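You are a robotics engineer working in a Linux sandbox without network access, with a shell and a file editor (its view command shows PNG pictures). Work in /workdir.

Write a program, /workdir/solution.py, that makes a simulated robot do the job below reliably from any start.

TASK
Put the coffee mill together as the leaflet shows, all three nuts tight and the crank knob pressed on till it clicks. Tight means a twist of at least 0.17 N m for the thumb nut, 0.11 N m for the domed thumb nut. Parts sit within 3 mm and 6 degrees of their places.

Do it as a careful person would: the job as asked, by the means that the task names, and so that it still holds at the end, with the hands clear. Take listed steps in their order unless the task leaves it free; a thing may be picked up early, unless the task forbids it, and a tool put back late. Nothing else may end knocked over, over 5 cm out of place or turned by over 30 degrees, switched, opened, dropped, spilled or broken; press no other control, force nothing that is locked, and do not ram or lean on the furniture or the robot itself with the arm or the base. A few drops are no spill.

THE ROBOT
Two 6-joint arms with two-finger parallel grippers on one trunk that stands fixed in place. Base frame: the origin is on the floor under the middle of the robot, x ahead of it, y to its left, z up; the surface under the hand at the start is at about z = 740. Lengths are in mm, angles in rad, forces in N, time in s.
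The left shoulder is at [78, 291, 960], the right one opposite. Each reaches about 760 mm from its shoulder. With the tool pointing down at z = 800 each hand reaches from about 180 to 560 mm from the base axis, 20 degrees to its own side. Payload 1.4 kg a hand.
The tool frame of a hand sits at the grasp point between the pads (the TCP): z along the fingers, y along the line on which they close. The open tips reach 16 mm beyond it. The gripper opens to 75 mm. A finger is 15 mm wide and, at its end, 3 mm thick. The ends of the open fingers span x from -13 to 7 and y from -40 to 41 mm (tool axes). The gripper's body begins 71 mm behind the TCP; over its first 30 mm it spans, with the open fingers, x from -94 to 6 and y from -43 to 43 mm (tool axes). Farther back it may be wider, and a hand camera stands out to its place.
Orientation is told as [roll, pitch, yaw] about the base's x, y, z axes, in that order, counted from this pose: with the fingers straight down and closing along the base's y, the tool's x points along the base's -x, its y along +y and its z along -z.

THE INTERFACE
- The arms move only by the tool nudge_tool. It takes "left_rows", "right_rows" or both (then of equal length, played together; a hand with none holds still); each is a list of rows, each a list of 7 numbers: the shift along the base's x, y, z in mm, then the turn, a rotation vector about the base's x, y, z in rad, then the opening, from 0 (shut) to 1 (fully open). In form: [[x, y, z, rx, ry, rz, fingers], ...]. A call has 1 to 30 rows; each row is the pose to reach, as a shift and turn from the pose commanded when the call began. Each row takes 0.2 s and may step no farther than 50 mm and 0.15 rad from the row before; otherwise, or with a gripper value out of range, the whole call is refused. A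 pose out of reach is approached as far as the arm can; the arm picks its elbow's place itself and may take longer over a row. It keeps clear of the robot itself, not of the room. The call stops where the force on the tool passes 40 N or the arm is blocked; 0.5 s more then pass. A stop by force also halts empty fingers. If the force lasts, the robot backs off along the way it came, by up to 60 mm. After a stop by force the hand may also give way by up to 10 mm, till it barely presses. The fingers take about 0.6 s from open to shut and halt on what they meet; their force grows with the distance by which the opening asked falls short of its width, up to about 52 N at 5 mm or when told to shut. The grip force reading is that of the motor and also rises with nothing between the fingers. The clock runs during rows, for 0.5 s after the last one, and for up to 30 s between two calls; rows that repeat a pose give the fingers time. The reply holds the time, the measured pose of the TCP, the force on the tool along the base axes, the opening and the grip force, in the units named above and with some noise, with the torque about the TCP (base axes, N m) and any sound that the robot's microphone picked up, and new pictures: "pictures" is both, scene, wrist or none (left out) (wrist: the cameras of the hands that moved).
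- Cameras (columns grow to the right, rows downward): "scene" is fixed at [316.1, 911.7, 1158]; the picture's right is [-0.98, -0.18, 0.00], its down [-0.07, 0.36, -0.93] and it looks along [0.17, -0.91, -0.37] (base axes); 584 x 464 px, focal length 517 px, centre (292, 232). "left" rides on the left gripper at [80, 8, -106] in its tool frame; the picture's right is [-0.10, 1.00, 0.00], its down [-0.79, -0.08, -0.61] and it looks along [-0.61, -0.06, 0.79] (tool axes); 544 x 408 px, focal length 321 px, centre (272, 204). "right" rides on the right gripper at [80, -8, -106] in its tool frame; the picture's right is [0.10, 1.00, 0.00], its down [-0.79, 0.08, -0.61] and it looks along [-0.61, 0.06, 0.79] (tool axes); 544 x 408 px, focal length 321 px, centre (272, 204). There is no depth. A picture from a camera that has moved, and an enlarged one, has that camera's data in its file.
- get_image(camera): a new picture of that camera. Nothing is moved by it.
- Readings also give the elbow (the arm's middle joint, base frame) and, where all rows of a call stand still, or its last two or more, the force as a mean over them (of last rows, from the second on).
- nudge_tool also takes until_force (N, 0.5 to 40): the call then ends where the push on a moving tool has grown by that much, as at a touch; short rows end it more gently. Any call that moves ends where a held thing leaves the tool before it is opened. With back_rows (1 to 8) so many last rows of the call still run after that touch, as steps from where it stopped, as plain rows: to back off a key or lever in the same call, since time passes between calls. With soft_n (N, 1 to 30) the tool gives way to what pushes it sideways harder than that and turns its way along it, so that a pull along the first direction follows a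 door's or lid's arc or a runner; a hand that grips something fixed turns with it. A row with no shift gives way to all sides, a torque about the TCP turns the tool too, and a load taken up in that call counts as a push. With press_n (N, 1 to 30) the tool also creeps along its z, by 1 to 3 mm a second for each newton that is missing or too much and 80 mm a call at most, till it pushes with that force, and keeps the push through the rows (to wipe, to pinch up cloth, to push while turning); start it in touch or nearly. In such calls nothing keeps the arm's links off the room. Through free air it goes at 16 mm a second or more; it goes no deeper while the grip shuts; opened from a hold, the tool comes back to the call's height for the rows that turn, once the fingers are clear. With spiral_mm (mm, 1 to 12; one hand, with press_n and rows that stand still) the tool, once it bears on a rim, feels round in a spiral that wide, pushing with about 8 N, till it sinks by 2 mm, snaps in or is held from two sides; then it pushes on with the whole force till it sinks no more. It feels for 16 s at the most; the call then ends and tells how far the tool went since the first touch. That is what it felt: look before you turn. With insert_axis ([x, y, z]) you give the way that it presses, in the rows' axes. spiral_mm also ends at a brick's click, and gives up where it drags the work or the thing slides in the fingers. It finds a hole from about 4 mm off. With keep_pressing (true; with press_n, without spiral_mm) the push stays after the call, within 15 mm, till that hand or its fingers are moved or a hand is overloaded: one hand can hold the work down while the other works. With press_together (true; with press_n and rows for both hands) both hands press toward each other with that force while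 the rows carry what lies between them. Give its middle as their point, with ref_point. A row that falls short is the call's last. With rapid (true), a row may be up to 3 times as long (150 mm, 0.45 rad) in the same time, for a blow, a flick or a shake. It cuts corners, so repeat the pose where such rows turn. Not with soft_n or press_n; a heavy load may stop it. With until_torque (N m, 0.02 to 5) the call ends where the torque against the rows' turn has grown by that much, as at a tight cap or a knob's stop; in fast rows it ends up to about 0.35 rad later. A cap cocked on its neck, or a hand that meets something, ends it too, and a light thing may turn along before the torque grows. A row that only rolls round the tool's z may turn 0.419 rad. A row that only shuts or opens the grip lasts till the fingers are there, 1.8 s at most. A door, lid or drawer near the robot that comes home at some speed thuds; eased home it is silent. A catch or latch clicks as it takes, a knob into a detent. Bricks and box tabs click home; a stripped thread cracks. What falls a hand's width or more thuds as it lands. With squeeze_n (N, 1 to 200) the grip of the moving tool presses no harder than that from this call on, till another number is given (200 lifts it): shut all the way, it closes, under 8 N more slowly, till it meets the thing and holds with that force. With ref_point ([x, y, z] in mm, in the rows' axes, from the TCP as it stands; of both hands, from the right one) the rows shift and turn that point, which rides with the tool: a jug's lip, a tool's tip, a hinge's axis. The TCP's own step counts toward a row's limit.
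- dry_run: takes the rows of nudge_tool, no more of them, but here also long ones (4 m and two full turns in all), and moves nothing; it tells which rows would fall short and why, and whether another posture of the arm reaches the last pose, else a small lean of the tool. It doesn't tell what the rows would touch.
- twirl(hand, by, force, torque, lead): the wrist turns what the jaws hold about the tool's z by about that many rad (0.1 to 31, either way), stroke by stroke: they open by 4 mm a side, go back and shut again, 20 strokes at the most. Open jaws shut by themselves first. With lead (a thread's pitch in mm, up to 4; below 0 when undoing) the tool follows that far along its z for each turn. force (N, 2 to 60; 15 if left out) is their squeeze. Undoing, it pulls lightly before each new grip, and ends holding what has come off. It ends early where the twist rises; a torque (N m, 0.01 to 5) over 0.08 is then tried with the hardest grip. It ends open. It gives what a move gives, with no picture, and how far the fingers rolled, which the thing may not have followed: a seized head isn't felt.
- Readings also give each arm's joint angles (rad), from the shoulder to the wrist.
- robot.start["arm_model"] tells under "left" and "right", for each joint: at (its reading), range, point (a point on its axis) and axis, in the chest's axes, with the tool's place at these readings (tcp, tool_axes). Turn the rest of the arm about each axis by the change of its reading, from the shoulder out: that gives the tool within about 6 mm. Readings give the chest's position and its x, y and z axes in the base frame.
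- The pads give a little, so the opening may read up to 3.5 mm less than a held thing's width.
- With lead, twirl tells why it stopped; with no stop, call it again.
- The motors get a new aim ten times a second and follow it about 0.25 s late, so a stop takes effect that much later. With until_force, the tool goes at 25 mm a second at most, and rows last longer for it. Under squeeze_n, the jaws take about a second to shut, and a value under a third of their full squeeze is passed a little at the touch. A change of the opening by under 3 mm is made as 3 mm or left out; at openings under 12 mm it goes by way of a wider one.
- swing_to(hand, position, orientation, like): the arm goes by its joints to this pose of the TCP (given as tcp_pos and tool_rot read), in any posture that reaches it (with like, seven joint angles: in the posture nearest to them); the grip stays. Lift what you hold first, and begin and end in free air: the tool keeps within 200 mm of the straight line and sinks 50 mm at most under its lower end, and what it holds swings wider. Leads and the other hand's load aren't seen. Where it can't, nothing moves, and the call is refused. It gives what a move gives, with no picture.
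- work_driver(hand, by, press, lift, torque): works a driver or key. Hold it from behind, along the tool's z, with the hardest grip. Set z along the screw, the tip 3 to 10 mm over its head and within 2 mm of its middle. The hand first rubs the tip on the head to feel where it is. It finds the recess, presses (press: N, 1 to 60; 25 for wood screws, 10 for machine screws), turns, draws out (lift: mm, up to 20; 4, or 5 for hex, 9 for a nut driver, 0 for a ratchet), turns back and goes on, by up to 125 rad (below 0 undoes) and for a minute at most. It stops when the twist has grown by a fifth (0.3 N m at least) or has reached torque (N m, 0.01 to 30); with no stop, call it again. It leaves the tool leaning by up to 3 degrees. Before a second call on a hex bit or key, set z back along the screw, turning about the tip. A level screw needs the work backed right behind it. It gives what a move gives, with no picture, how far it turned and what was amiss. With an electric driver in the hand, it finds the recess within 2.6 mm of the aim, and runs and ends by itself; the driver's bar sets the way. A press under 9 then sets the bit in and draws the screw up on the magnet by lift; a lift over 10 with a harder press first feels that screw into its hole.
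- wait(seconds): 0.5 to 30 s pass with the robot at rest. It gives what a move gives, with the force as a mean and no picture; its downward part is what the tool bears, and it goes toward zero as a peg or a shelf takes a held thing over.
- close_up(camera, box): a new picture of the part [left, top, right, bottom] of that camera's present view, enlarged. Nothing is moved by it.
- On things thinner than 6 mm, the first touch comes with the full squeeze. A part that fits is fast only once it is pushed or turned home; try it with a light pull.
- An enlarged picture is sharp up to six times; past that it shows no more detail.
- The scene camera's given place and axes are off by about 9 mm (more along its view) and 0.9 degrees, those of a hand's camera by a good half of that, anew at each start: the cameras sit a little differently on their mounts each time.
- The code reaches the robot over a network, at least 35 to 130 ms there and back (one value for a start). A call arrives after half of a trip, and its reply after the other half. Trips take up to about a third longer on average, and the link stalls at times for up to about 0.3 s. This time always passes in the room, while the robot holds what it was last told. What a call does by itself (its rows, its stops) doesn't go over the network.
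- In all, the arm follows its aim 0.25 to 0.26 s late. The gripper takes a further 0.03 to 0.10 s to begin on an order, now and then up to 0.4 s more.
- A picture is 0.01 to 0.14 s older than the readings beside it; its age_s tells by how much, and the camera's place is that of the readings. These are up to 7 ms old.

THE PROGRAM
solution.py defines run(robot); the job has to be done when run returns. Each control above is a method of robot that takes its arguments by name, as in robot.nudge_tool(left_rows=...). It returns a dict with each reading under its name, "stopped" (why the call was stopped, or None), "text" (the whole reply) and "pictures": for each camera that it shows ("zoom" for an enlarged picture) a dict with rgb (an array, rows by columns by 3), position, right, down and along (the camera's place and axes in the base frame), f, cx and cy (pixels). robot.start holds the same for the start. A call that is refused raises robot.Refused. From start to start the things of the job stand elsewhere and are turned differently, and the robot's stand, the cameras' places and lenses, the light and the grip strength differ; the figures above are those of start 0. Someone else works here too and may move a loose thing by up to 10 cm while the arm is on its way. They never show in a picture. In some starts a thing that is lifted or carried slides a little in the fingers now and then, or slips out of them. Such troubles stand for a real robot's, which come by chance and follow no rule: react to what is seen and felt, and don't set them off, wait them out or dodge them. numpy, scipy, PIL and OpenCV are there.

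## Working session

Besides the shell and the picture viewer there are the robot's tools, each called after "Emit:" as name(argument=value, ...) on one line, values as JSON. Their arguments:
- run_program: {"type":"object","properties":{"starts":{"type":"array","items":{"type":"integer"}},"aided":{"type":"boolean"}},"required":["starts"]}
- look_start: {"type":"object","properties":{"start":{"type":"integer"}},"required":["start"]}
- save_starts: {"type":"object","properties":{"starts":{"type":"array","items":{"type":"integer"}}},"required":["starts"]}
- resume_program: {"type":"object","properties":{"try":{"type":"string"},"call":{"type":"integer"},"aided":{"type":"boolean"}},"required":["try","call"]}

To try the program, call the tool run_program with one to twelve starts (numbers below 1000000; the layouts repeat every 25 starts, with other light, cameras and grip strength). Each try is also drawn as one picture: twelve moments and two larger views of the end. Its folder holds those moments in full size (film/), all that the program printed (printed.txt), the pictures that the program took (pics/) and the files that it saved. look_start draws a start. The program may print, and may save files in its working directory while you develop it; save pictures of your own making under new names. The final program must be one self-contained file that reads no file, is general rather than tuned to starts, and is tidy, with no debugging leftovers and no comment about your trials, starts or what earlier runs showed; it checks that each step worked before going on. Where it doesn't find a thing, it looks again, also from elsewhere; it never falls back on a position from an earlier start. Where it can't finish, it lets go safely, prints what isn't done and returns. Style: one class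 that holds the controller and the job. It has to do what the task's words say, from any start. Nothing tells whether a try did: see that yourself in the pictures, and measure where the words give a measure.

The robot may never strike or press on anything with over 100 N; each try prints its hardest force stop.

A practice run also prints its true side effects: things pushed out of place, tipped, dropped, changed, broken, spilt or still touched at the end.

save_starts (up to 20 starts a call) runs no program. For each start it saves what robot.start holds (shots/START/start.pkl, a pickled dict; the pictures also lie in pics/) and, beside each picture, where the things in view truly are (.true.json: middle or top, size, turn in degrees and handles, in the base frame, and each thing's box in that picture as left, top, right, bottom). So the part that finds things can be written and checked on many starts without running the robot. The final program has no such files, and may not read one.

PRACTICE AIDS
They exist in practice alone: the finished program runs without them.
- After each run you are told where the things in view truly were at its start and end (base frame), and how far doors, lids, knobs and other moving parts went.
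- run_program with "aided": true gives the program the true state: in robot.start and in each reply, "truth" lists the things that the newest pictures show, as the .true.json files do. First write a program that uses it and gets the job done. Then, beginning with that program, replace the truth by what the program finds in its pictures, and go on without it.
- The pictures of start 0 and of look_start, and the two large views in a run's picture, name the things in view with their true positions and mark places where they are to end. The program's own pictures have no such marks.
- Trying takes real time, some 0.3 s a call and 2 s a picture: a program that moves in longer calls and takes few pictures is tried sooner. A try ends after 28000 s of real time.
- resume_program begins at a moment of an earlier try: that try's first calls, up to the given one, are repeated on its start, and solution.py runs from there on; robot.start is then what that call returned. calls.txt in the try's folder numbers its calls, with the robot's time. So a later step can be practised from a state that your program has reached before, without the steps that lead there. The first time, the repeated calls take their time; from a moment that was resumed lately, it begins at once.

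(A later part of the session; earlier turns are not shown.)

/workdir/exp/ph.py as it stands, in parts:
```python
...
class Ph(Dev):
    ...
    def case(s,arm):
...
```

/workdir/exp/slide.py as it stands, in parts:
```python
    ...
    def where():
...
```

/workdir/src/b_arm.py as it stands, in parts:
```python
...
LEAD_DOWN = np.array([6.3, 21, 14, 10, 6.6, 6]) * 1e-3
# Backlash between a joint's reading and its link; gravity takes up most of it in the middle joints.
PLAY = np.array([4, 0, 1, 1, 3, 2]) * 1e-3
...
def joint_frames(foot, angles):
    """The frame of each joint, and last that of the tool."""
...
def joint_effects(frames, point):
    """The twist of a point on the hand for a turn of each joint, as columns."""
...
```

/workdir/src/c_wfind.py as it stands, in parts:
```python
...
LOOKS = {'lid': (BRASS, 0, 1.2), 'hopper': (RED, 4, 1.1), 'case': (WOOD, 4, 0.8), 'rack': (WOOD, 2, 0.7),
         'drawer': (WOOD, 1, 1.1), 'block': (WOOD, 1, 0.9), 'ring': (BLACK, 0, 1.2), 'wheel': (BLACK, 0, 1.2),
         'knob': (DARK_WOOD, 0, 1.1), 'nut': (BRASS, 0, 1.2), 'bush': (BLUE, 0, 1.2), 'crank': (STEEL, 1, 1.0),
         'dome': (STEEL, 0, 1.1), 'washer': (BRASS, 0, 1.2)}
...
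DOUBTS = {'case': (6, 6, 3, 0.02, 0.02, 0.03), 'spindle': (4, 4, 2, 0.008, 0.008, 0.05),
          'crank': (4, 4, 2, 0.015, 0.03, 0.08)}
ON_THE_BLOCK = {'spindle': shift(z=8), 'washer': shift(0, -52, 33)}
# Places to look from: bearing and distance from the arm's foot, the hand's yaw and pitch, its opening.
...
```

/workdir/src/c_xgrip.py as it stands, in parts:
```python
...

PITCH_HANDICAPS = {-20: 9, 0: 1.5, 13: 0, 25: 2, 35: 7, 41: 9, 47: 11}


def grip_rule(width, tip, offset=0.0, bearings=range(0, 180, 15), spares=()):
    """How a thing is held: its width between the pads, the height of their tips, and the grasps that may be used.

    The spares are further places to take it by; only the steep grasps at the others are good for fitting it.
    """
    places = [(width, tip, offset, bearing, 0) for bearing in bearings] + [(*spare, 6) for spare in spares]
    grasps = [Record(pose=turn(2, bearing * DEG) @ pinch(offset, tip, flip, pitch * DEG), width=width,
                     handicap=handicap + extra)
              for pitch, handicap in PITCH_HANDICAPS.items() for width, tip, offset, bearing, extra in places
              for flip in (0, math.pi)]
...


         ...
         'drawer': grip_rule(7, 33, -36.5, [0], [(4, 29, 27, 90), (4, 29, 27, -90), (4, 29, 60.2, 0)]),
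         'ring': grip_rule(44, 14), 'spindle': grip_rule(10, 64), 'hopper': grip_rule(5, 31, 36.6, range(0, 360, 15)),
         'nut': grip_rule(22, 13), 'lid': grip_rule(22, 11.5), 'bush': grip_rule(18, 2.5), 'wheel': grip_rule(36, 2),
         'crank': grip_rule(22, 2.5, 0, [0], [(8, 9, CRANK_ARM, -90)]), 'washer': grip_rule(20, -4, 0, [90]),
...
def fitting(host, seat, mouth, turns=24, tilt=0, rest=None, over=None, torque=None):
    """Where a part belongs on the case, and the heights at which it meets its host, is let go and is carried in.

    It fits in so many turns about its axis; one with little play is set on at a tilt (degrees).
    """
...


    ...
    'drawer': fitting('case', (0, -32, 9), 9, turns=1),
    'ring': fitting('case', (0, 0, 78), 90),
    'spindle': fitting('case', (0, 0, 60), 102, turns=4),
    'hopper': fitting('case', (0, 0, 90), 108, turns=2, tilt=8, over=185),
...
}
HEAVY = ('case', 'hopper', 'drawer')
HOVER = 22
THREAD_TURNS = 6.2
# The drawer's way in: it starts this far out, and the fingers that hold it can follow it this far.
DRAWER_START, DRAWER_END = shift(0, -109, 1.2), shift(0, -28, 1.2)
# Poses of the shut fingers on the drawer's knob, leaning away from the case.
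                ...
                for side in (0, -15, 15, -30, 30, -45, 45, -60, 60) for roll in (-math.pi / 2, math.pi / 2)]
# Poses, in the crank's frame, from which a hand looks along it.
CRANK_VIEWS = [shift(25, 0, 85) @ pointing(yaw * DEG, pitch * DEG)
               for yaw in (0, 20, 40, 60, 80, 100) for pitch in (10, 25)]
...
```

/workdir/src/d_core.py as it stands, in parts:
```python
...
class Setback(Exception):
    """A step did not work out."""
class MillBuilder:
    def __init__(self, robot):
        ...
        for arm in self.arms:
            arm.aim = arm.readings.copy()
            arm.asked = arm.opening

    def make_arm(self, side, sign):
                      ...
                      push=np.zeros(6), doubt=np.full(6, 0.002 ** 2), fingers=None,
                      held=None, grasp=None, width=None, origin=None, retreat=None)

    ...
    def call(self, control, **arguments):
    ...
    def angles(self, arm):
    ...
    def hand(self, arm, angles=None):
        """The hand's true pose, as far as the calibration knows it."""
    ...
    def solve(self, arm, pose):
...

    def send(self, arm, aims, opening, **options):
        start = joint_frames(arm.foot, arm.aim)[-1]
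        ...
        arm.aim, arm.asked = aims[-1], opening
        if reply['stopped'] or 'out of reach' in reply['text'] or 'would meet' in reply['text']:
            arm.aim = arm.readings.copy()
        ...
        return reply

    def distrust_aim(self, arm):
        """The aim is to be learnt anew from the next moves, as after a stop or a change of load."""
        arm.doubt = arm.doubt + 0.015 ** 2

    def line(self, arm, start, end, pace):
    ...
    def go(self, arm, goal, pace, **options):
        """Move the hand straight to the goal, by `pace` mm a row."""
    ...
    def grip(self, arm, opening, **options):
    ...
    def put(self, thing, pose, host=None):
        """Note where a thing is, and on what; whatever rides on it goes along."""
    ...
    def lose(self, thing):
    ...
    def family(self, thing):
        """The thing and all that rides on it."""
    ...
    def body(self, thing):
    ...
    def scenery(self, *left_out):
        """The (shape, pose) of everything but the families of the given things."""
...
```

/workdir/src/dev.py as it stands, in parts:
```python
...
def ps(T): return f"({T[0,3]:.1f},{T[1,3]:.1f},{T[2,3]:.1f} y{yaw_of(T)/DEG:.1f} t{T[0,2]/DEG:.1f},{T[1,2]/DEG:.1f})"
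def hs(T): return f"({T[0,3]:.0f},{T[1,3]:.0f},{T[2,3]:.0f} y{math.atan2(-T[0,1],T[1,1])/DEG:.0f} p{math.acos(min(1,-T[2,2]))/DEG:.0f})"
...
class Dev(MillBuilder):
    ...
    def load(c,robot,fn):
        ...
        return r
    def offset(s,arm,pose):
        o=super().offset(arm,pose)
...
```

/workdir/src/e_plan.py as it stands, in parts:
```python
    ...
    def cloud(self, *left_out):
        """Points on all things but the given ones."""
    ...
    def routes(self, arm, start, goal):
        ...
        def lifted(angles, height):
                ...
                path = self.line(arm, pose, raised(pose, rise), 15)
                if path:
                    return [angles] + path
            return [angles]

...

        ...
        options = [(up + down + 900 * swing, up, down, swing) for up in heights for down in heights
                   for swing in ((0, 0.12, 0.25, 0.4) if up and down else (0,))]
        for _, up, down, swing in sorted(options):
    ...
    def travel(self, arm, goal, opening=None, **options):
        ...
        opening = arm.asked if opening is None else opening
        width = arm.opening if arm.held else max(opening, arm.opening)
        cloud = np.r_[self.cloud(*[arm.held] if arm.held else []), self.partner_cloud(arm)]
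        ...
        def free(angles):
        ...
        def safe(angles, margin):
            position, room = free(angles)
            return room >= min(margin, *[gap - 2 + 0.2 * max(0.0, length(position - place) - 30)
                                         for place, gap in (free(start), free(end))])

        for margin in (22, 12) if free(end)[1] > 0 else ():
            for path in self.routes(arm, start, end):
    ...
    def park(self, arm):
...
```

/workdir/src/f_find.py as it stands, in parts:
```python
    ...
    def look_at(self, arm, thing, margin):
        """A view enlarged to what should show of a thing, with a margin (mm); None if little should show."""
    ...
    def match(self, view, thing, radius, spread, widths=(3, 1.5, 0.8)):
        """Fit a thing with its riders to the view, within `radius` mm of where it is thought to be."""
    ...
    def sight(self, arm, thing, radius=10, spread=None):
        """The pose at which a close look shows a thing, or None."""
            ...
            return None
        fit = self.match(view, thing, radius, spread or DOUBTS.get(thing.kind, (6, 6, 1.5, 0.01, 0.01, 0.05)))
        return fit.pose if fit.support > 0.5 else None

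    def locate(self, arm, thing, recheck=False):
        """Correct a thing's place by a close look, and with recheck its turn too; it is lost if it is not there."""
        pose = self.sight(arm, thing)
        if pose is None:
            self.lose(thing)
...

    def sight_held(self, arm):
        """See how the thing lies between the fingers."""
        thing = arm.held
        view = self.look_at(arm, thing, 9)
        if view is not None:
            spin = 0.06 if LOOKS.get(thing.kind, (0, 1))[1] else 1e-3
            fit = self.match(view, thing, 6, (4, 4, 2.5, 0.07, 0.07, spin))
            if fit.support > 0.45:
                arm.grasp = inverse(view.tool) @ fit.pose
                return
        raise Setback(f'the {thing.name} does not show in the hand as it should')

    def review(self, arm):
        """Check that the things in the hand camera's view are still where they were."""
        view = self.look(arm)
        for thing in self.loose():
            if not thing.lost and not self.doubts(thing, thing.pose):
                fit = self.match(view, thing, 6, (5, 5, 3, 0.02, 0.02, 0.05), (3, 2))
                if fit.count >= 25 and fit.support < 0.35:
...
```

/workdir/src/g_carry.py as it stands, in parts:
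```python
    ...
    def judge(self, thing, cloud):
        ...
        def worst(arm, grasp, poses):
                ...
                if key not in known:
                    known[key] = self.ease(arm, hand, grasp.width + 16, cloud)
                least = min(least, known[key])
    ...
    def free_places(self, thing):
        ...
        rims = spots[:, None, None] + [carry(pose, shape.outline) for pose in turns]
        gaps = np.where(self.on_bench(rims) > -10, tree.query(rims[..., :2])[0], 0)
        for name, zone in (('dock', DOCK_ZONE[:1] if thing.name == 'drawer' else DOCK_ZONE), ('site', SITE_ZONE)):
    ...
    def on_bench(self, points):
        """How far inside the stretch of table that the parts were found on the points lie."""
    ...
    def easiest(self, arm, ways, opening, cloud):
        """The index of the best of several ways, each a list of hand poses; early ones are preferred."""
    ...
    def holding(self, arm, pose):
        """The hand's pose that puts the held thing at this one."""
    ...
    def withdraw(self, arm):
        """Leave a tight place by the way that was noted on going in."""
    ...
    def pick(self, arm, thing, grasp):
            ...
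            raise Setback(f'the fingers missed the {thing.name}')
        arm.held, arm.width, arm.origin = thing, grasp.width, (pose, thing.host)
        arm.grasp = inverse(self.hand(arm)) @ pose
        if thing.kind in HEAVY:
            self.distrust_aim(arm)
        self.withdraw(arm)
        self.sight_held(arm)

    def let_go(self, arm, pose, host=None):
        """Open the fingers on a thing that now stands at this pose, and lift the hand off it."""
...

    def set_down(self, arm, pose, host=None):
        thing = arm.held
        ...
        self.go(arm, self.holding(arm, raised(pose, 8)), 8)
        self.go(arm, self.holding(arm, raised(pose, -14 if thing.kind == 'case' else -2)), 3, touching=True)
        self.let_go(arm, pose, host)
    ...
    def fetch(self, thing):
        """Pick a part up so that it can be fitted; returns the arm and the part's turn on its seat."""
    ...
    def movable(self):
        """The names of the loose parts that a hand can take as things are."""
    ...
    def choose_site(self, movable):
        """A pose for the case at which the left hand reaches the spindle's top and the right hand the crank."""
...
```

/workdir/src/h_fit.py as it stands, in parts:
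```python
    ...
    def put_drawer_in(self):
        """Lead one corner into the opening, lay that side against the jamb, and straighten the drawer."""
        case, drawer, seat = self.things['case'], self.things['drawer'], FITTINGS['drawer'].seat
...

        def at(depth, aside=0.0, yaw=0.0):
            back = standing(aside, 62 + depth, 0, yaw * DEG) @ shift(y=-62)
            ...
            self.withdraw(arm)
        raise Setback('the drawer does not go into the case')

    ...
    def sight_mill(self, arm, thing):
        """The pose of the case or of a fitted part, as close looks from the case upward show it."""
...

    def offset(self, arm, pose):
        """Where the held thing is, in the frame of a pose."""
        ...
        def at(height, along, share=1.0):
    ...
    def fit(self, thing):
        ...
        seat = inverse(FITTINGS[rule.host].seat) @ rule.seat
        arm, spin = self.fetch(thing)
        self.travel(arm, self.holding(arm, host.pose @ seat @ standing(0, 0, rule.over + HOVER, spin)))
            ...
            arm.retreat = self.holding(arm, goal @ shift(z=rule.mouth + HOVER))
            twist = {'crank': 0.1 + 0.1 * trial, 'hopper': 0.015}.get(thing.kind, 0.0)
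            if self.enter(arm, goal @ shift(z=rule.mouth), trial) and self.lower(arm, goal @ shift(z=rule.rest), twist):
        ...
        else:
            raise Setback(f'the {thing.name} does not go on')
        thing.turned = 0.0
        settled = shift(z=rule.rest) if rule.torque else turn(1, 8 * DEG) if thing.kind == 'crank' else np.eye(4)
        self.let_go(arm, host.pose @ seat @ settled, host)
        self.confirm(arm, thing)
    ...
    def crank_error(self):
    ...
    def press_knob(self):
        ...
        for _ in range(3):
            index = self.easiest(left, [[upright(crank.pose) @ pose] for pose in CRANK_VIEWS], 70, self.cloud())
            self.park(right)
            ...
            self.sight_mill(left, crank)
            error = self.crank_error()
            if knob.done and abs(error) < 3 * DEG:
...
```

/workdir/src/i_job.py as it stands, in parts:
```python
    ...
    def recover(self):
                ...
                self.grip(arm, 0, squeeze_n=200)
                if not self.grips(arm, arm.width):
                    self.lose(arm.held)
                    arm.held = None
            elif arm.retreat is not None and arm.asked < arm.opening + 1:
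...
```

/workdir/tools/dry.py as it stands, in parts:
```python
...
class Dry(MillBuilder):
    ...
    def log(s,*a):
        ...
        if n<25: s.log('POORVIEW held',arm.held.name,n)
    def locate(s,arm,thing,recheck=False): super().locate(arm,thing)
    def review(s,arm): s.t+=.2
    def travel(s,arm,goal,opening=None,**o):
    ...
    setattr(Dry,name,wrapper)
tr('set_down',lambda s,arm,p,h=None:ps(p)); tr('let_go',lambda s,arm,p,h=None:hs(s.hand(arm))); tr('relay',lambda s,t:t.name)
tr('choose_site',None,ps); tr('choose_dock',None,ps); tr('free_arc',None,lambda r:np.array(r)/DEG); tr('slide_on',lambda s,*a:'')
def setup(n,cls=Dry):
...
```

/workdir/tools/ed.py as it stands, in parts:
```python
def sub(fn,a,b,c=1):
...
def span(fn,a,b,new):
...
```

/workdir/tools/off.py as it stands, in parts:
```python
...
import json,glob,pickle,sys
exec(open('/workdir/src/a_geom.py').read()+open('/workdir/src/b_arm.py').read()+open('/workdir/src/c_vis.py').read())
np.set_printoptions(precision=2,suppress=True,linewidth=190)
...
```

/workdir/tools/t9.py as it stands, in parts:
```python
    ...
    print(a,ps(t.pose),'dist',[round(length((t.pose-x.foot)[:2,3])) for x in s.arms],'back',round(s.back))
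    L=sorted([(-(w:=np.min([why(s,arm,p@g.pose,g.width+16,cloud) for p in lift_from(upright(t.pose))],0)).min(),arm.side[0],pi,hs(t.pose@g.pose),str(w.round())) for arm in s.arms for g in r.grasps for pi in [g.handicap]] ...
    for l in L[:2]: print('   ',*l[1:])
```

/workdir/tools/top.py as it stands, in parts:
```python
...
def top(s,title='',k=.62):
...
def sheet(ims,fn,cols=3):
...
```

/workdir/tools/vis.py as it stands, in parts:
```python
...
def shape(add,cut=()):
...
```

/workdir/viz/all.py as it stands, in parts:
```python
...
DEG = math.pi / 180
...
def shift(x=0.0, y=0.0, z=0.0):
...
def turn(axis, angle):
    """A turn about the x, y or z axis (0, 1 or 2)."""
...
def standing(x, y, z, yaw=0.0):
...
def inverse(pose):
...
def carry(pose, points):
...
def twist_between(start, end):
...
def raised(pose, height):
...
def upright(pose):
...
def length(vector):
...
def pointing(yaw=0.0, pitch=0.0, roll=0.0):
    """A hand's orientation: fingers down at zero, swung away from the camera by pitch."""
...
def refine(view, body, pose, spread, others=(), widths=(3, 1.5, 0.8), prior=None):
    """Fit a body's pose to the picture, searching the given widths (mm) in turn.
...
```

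View /workdir/viz/m.png

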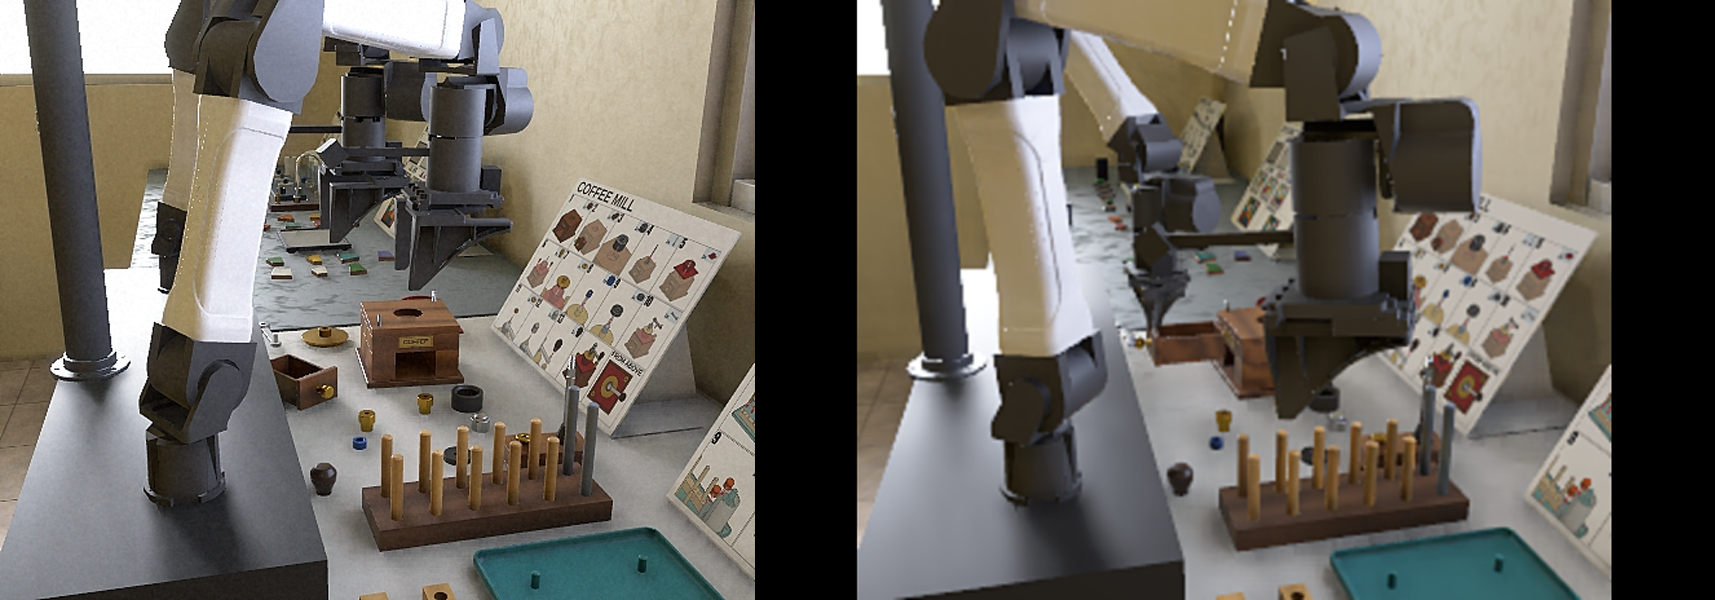

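```bash
cd /workdir/tools; pkill -f dry.py; cat /tmp/a.txt /tmp/b.txt | grep -v 'put together' | cut -c1-140; python - <<'E'
from ed import *
# A: sag feed-forward
sub('b_arm.py',"# Backlash between","# The joints' stiffness, in N mm per rad.\nSTIFFNESS = np.array([80, 80, 80, 40, 10, 5]) * 1e3\n# Backlash between")
sub('c_xgrip.py',"HEAVY = ('case', 'hopper', 'drawer')\n","""WEIGHTS = {'case': 7.0, 'drawer': 0.9, 'ring': 1.4, 'spindle': 1.1, 'hopper': 2.6, 'nut': 0.5, 'lid': 2.0,
           'crank': 0.8, 'dome': 0.6}
""")
sub('d_core.py',"held=None, grasp=None,","weight=0.0, sag=np.zeros(6), held=None, grasp=None,")
span('d_core.py',"    def send(","        if reply['stopped']",'''    def sag(self, arm, aim):
        """How far the weight that the hand bears bends each joint."""
        frames = joint_frames(arm.foot, aim)
        middle = carry(frames[-1] @ arm.grasp, arm.held.shape.middle) if arm.held else np.zeros(3)
        return arm.weight * joint_effects(frames, middle)[2] / STIFFNESS

    def send(self, arm, aims, opening, **options):
        start = joint_frames(arm.foot, arm.aim + arm.sag)[-1]
        rows = [twist_between(start, joint_frames(arm.foot, aim + self.sag(arm, aim))[-1]).tolist()
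                + [float(min(opening / 75, 1))] for aim in aims]
        reply = self.call('nudge_tool', **{f'{arm.side}_rows': rows}, **options)
        arm.aim, arm.sag, arm.asked = aims[-1], self.sag(arm, aims[-1]), opening
''')
sub('d_core.py',"""    def distrust_aim(self, arm):
        \"\"\"The aim is to be learnt anew from the next moves, as after a stop or a change of load.\"\"\"
        arm.doubt = arm.doubt + 0.015 ** 2
""","""    def bear(self, arm, weight):
        \"\"\"Take up or give up a weight; the aim is less sure after that.\"\"\"
        change, arm.weight = abs(weight - arm.weight), weight
        arm.doubt = arm.doubt + (0.002 + 0.001 * change) ** 2
        self.send(arm, [arm.aim] * (3 if change > 2 else 1), arm.asked)
""")
sub('d_core.py',"""            arm.aim = arm.readings.copy()
            self.distrust_aim(arm)
""","""            arm.aim, arm.doubt = arm.readings - arm.sag, arm.doubt + 0.015 ** 2
""")
g='g_carry.py'
sub(g,"""        if thing.kind in HEAVY:
            self.distrust_aim(arm)
        self.withdraw(arm)
        self.sight_held(arm)
""","""        arm.retreat = shift(max(0.0, 180 - carry(pose, thing.shape.outline)[:, 0].min())) @ arm.retreat
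        self.bear(arm, sum(WEIGHTS.get(member.kind, 0.1) for member in self.family(thing)))
        self.withdraw(arm)
        self.sight_held(arm)
""")
span(g,"    def let_go(","    def set_down(",'''    def let_go(self, arm, pose, host=None, lift=45):
        """Open the fingers on a thing that now stands at this pose, and lift the hand off it."""
        self.bear(arm, 0.0)
        thing, arm.held, arm.retreat = arm.held, None, raised(self.hand(arm), lift)
        self.put(thing, pose, host)
        self.grip(arm, arm.grip.opening)
        self.withdraw(arm)

''')
sub(g,"raised(pose, -14 if thing.kind == 'case' else -2)","raised(pose, -4 if thing.kind == 'case' else -2)")
sub(g,"arm.held, arm.width, arm.origin = thing, grasp.width, (pose, thing.host)","arm.held, arm.grip, arm.origin = thing, grasp, (pose, thing.host)")
sub(g,"grasp.width + 16","grasp.opening",9)
sub('d_core.py',"width=None,","grip=None,")
sub('i_job.py',"arm.width):\n                    self.lose(arm.held)\n                    arm.held = None","arm.grip.width):\n                    self.lose(arm.held)\n                    arm.held, arm.weight = None, 0.0")
sub('c_xgrip.py',"spares=()):","spares=(), slack=16):")
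sub('c_xgrip.py',"width=width,\n                     handicap=","width=width,\n                     opening=width + slack, handicap=")
sub('c_xgrip.py',"range(0, 360, 15)),\n         'nut'","range(0, 360, 15), slack=9),\n         'nut'")
sub('c_xgrip.py',"{-20: 9, 0: 1.5, 13: 0, 25: 2, 35: 7,","{-20: 9, 0: 1.5, 13: 0, 25: 3, 35: 7,")
sub('c_xgrip.py',"'ring': fitting('case', (0, 0, 78), 90),","'ring': fitting('case', (0, 0, 78), 90, tilt=-7),")
sub('c_xgrip.py',"102, turns=4),","102, turns=4, over=112),")
sub('c_xgrip.py',"is set on at a tilt (degrees).","is set on at a tilt (degrees),\n    with the leading edge up if it goes over a peg, and down if it goes into a hole.")
# B
span('f_find.py',"    def sight_held(","    def review(",'''    def sight_held(self, arm):
        """See how the thing lies between the fingers, in which it may have slid or tipped."""
        thing = arm.held
        view = self.look_at(arm, thing, 9)
        if view is not None:
            spread = 4, 4, 2.5, 0.07, 0.07, 0.06 if LOOKS.get(thing.kind, (0, 1))[1] else 1e-3
            fits = [self.match(view, thing, 6, spread)]
            for axis, angle in itertools.product((0, 1), (-0.07, 0.07)):
                tipped = view.tool @ turn(axis, angle) @ arm.grasp
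                fits.append(refine(view, self.body(thing), tipped, spread, self.scenery(thing), prior=thing.pose))
                fits[-1].support -= 0.025
            fit = max(fits, key=lambda fit: fit.support)
            if fit.support > 0.45:
                arm.grasp = inverse(view.tool) @ fit.pose
                return
        raise Setback(f'the {thing.name} does not show in the hand as it should')

''')
# H
sub('f_find.py',"def locate(self, arm, thing, recheck=False):","def locate(self, arm, thing, radius=10, recheck=False):")
sub('f_find.py',"pose = self.sight(arm, thing)\n","pose = self.sight(arm, thing, radius)\n")
# D
e='e_plan.py'
sub(e,"""                if path:
                    return [angles] + path""","""                if path and self.solve(arm, raised(pose, rise))[1] > 0.05:
                    return [angles] + path""")
sub(e,"for swing in ((0, 0.12, 0.25, 0.4) if up and down else (0,))]","for swing in (0, 0.12, 0.25, 0.4)]")
sub(e,"width = arm.opening if arm.held else max(opening, arm.opening)","width = arm.opening if arm.held else opening")
sub(e,"""            return room >= min(margin, *[gap - 2 + 0.2 * max(0.0, length(position - place) - 30)
                                         for place, gap in (free(start), free(end))])""","""            return room >= min(margin, *[max(min(gap, 0), gap - 2) + 0.2 * max(0.0, length(position - place) - 30)
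                                         for place, gap in (free(start), free(end))])""")
sub(e,"for margin in (22, 12) if free(end)[1] > 0 else ():","for margin in (22, 12, 6) if free(end)[1] >= 0 else ():")
sub(g,"gaps = np.where(self.on_bench(rims) > -10,","gaps = np.where((self.on_bench(rims) > -10) & (rims[..., 0] > 182),")
# G, I
h='h_fit.py'
span(h,"        def at(depth, aside","        raise Setback('the drawer does not go",'''        def at(depth, aside=0.0, yaw=0.0, height=-1.5):
            back = standing(aside, 62 + depth, height, yaw * DEG) @ shift(y=-62)
            return self.holding(arm, case.pose @ seat @ DRAWER_START @ back)

        self.travel(arm, at(0, height=45))
        for side in (1, -1, 1):
            self.sight_held(arm)
            self.locate(arm, case)
            before, arm.retreat = case.pose, at(-4, height=8)
            self.go(arm, at(7.5, -3 * side, 7 * side, 9), 6)
            for depth, aside, yaw in ((7.5, -3, 7), (14.5, -3, 7), (14.5, 3, 7), (15.5, 3, 0), (34, 1, 0)):
                self.go(arm, at(depth, aside * side, yaw * side), 2, touching=True)
            self.locate(arm, case, 25)
            arm.retreat = at(-4, height=8)
            if (inverse(before) @ case.pose)[1, 3] < 6:
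                self.go(arm, at((DRAWER_END - DRAWER_START)[1, 3], height=0), 4, touching=True)
                self.let_go(arm, case.pose @ seat @ DRAWER_END, case)
                return
            self.withdraw(arm)
''')
sub(h,'''"""Lead one corner into the opening, lay that side against the jamb, and straighten the drawer."""''','''"""Rest a corner on the sill, lead it into the opening and against the jamb, and straighten the drawer."""''')
sub('c_xgrip.py',"shift(0, -109, 1.2), shift(0, -28, 1.2)","shift(y=-109), shift(y=-28)")
span(h,"        arm, spin = self.fetch(thing)","            twist = {",'''        if thing.kind == 'hopper':
            self.look_down(host, CASE_VIEWS)
        arm, spin = self.fetch(thing)
        self.travel(arm, self.holding(arm, host.pose @ seat @ standing(0, 0, rule.over + HOVER, spin)))
        way_out = self.hand(arm)
        if rule.over > rule.mouth:
            self.go(arm, raised(way_out, rule.mouth - rule.over), 10)
        for trial in range(5):
            arm.retreat = way_out
            self.sight_held(arm)
            goal = self.sight_mill(arm, host) @ seat @ turn(2, spin)
            arm.retreat = self.holding(arm, goal @ shift(z=rule.mouth + HOVER))
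''')
sub(h,"""        else:
            raise Setback(f'the {thing.name} does not go on')""","""        else:
            arm.retreat = way_out
            raise Setback(f'the {thing.name} does not go on')""")
sub(h,"self.let_go(arm, host.pose @ seat @ settled, host)","self.let_go(arm, host.pose @ seat @ settled, host, max(45, rule.over + HOVER - rule.rest))")
sub(h,"    def offset(self, arm, pose):",'''    def look_down(self, thing, views):
        """See the mill with the empty left hand, from the best of the poses in the thing's frame."""
        left, right = self.arms
        index = self.easiest(left, [[upright(thing.pose) @ view] for view in views], 70, self.cloud())
        self.park(right)
        self.travel(left, upright(thing.pose) @ views[index or 0], 70)
        self.sight_mill(left, thing)

    def offset(self, arm, pose):''')
span(h,"            index = self.easiest(left, [[upright(crank.pose)","            error = self.crank_error()","            self.look_down(crank, CRANK_VIEWS)\n")
sub('c_xgrip.py',"""# Poses, in the crank's frame, from which a hand looks along it.
""","""# Poses, in their frames, from which a hand looks over the case and along the crank.
CASE_VIEWS = [standing(0, 0, 215, yaw * DEG) @ shift(-35) @ pointing() for yaw in (90, 110, 70)]
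""")
sub('f_find.py',"""        fit = self.match(view, thing, radius, spread or DOUBTS.get(thing.kind, (6, 6, 1.5, 0.01, 0.01, 0.05)))
""","""        if arm.held and arm.held.kind == 'hopper':
            spread = HIDDEN_CASE
        fit = self.match(view, thing, radius, spread or DOUBTS.get(thing.kind, (6, 6, 1.5, 0.01, 0.01, 0.05)))
""")
sub('c_wfind.py',"ON_THE_BLOCK =","HIDDEN_CASE = 4, 4, 1.5, 0.002, 0.002, 0.0005\nON_THE_BLOCK =")
sub('dev.py',"lambda s,arm,p,h=None:hs(s.hand(arm))","lambda s,arm,*a:hs(s.hand(arm))")
sub('dev.py',"    def offset(s,","""    def withdraw(s,arm):
        if not(arm.held and arm.retreat is not None): return super().withdraw(arm)
        goal=s.solve(arm,arm.retreat)[0]; super().withdraw(arm); w=arm.weight; arm.weight=1; p=s.sag(arm,arm.aim); arm.weight=w
        s.log('weigh',arm.held.kind,w,'miss',(goal-s.angles(arm))*1e3,'perN',p*1e3)
    def sight_held(s,arm):
        super().sight_held(arm); s.scenery(); s.log('held',ps(arm.held.pose))
    def offset(s,""")
E
sed -i 's/lambda s,arm,p,h=None:hs(s.hand(arm))/lambda s,arm,*a:hs(s.hand(arm))/; s/def locate(s,arm,thing,recheck=False)/def locate(s,arm,thing,radius=10,recheck=False)/' dry.py;  sed -i 's/g.width+16/g.opening/' t9.py
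cat > t11.py <<'E'
from top import *
s=setup(101); m=s.movable(); print(m)
rp=s.rank_places
def f(places,*a):
    r=rp(places,*a); print(len(places),len(r)); return r
s.rank_places=f
try: print(ps(s.choose_site(m)))
except Setback as e: print(e)
ims=[top(s,'101',.8)]
for n in (118,120):
    s=setup(n)
    try: s.put_drawer_in()
    except Setback as e: print(n,e,s.lines)
    ims.append(top(s,str(n),.8))
sheet(ims,'../viz/top.png',2)
E
export OMP_NUM_THREADS=1; python t11.py
```

```text
101 60s cpu38 relays 0 casemoves 0 setbacks 4 poor 0 crash 1 drawer: there is no place for the case that both hands reach
113 113s cpu18 relays 2 casemoves 1 setbacks 1 poor 0 crash 0 Not done: case, drawer, ring, spindle, hopper, first nut, second nut, 
119 226s cpu148 relays 2 casemoves 2 setbacks 4 poor 0 crash 1 case: no clear way for the left hand
120 60s cpu73 relays 9 casemoves 0 setbacks 4 poor 0 crash 1 drawer: there is no free spot for the drawer
{'drawer', 'bush', 'knob', 'crank', 'case', 'wheel', 'ring', 'hopper', 'first nut', 'dome', 'lid'}
525 0
there is no place for the case that both hands reach
118 there is no free spot for the lid ['[0s c8]choose_site -> (368.0,134.0,740.0 y-102.0 t0.0,0.0)', '[0s c10]choose_dock -> (509.5,26.0,740.0 y-120.0 t0.0,0.0)', '[0s c10]relay lid']
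120 there is no free spot for the drawer ['[0s c10]choose_site -> (356.0,86.0,740.0 y-86.0 t0.0,0.0)', '[0s c12]choose_dock -> (375.0,81.8,740.0 y-75.0 t0.0,0.0)', '[0s c12]pick right case (375,38,838 y3 p13)', '[18s c12]set_down (375.0,81.8,740.0 y-75.0 t0.0,0.0)', '[24s c12] let_go (384,39,834 y15 p13)', '[29s c13]relay drawer']
```

View /workdir/viz/top.png

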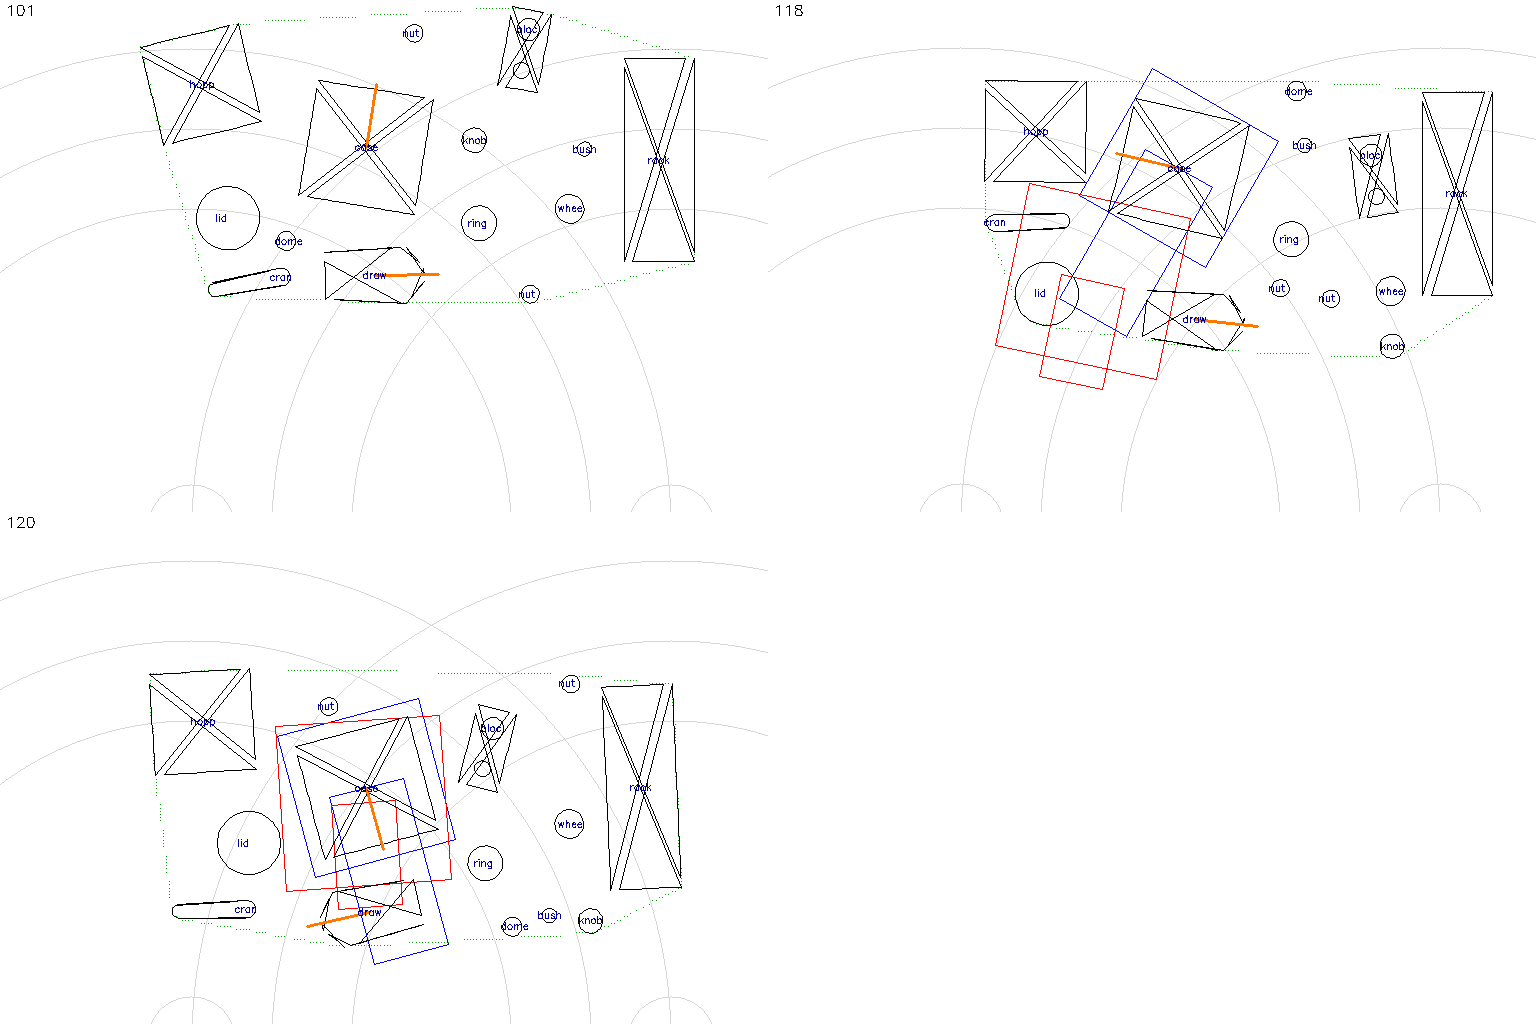

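```bash
cd /workdir; ls; wc -l src/*.py tools/*.py
```

```text
exp
old
pics
runs
shots
solution.py
src
start0
tools
viz
   247 src/a_geom.py
   133 src/b_arm.py
   216 src/c_vis.py
   161 src/c_wfind.py
   106 src/c_xgrip.py
   192 src/d_core.py
   118 src/dev.py
   112 src/e_plan.py
   228 src/f_find.py
   306 src/g_carry.py
   294 src/h_fit.py
    80 src/i_job.py
     7 tools/ck.py
    27 tools/col.py
    28 tools/col2.py
    38 tools/cover.py
    37 tools/devbase.py
    95 tools/dry.py
     4 tools/ed.py
    10 tools/geo.py
    51 tools/kin.py
    16 tools/mont.py
    18 tools/off.py
    14 tools/plot.py
    21 tools/sv.py
    12 tools/t1.py
     8 tools/t10.py
    15 tools/t11.py
    12 tools/t2.py
    16 tools/t3.py
    15 tools/t4.py
    13 tools/t5.py
    18 tools/t6.py
    11 tools/t7.py
     8 tools/t8.py
    13 tools/t9.py
    15 tools/tab.py
    19 tools/top.py
   148 tools/vis.py
  2882 total
```

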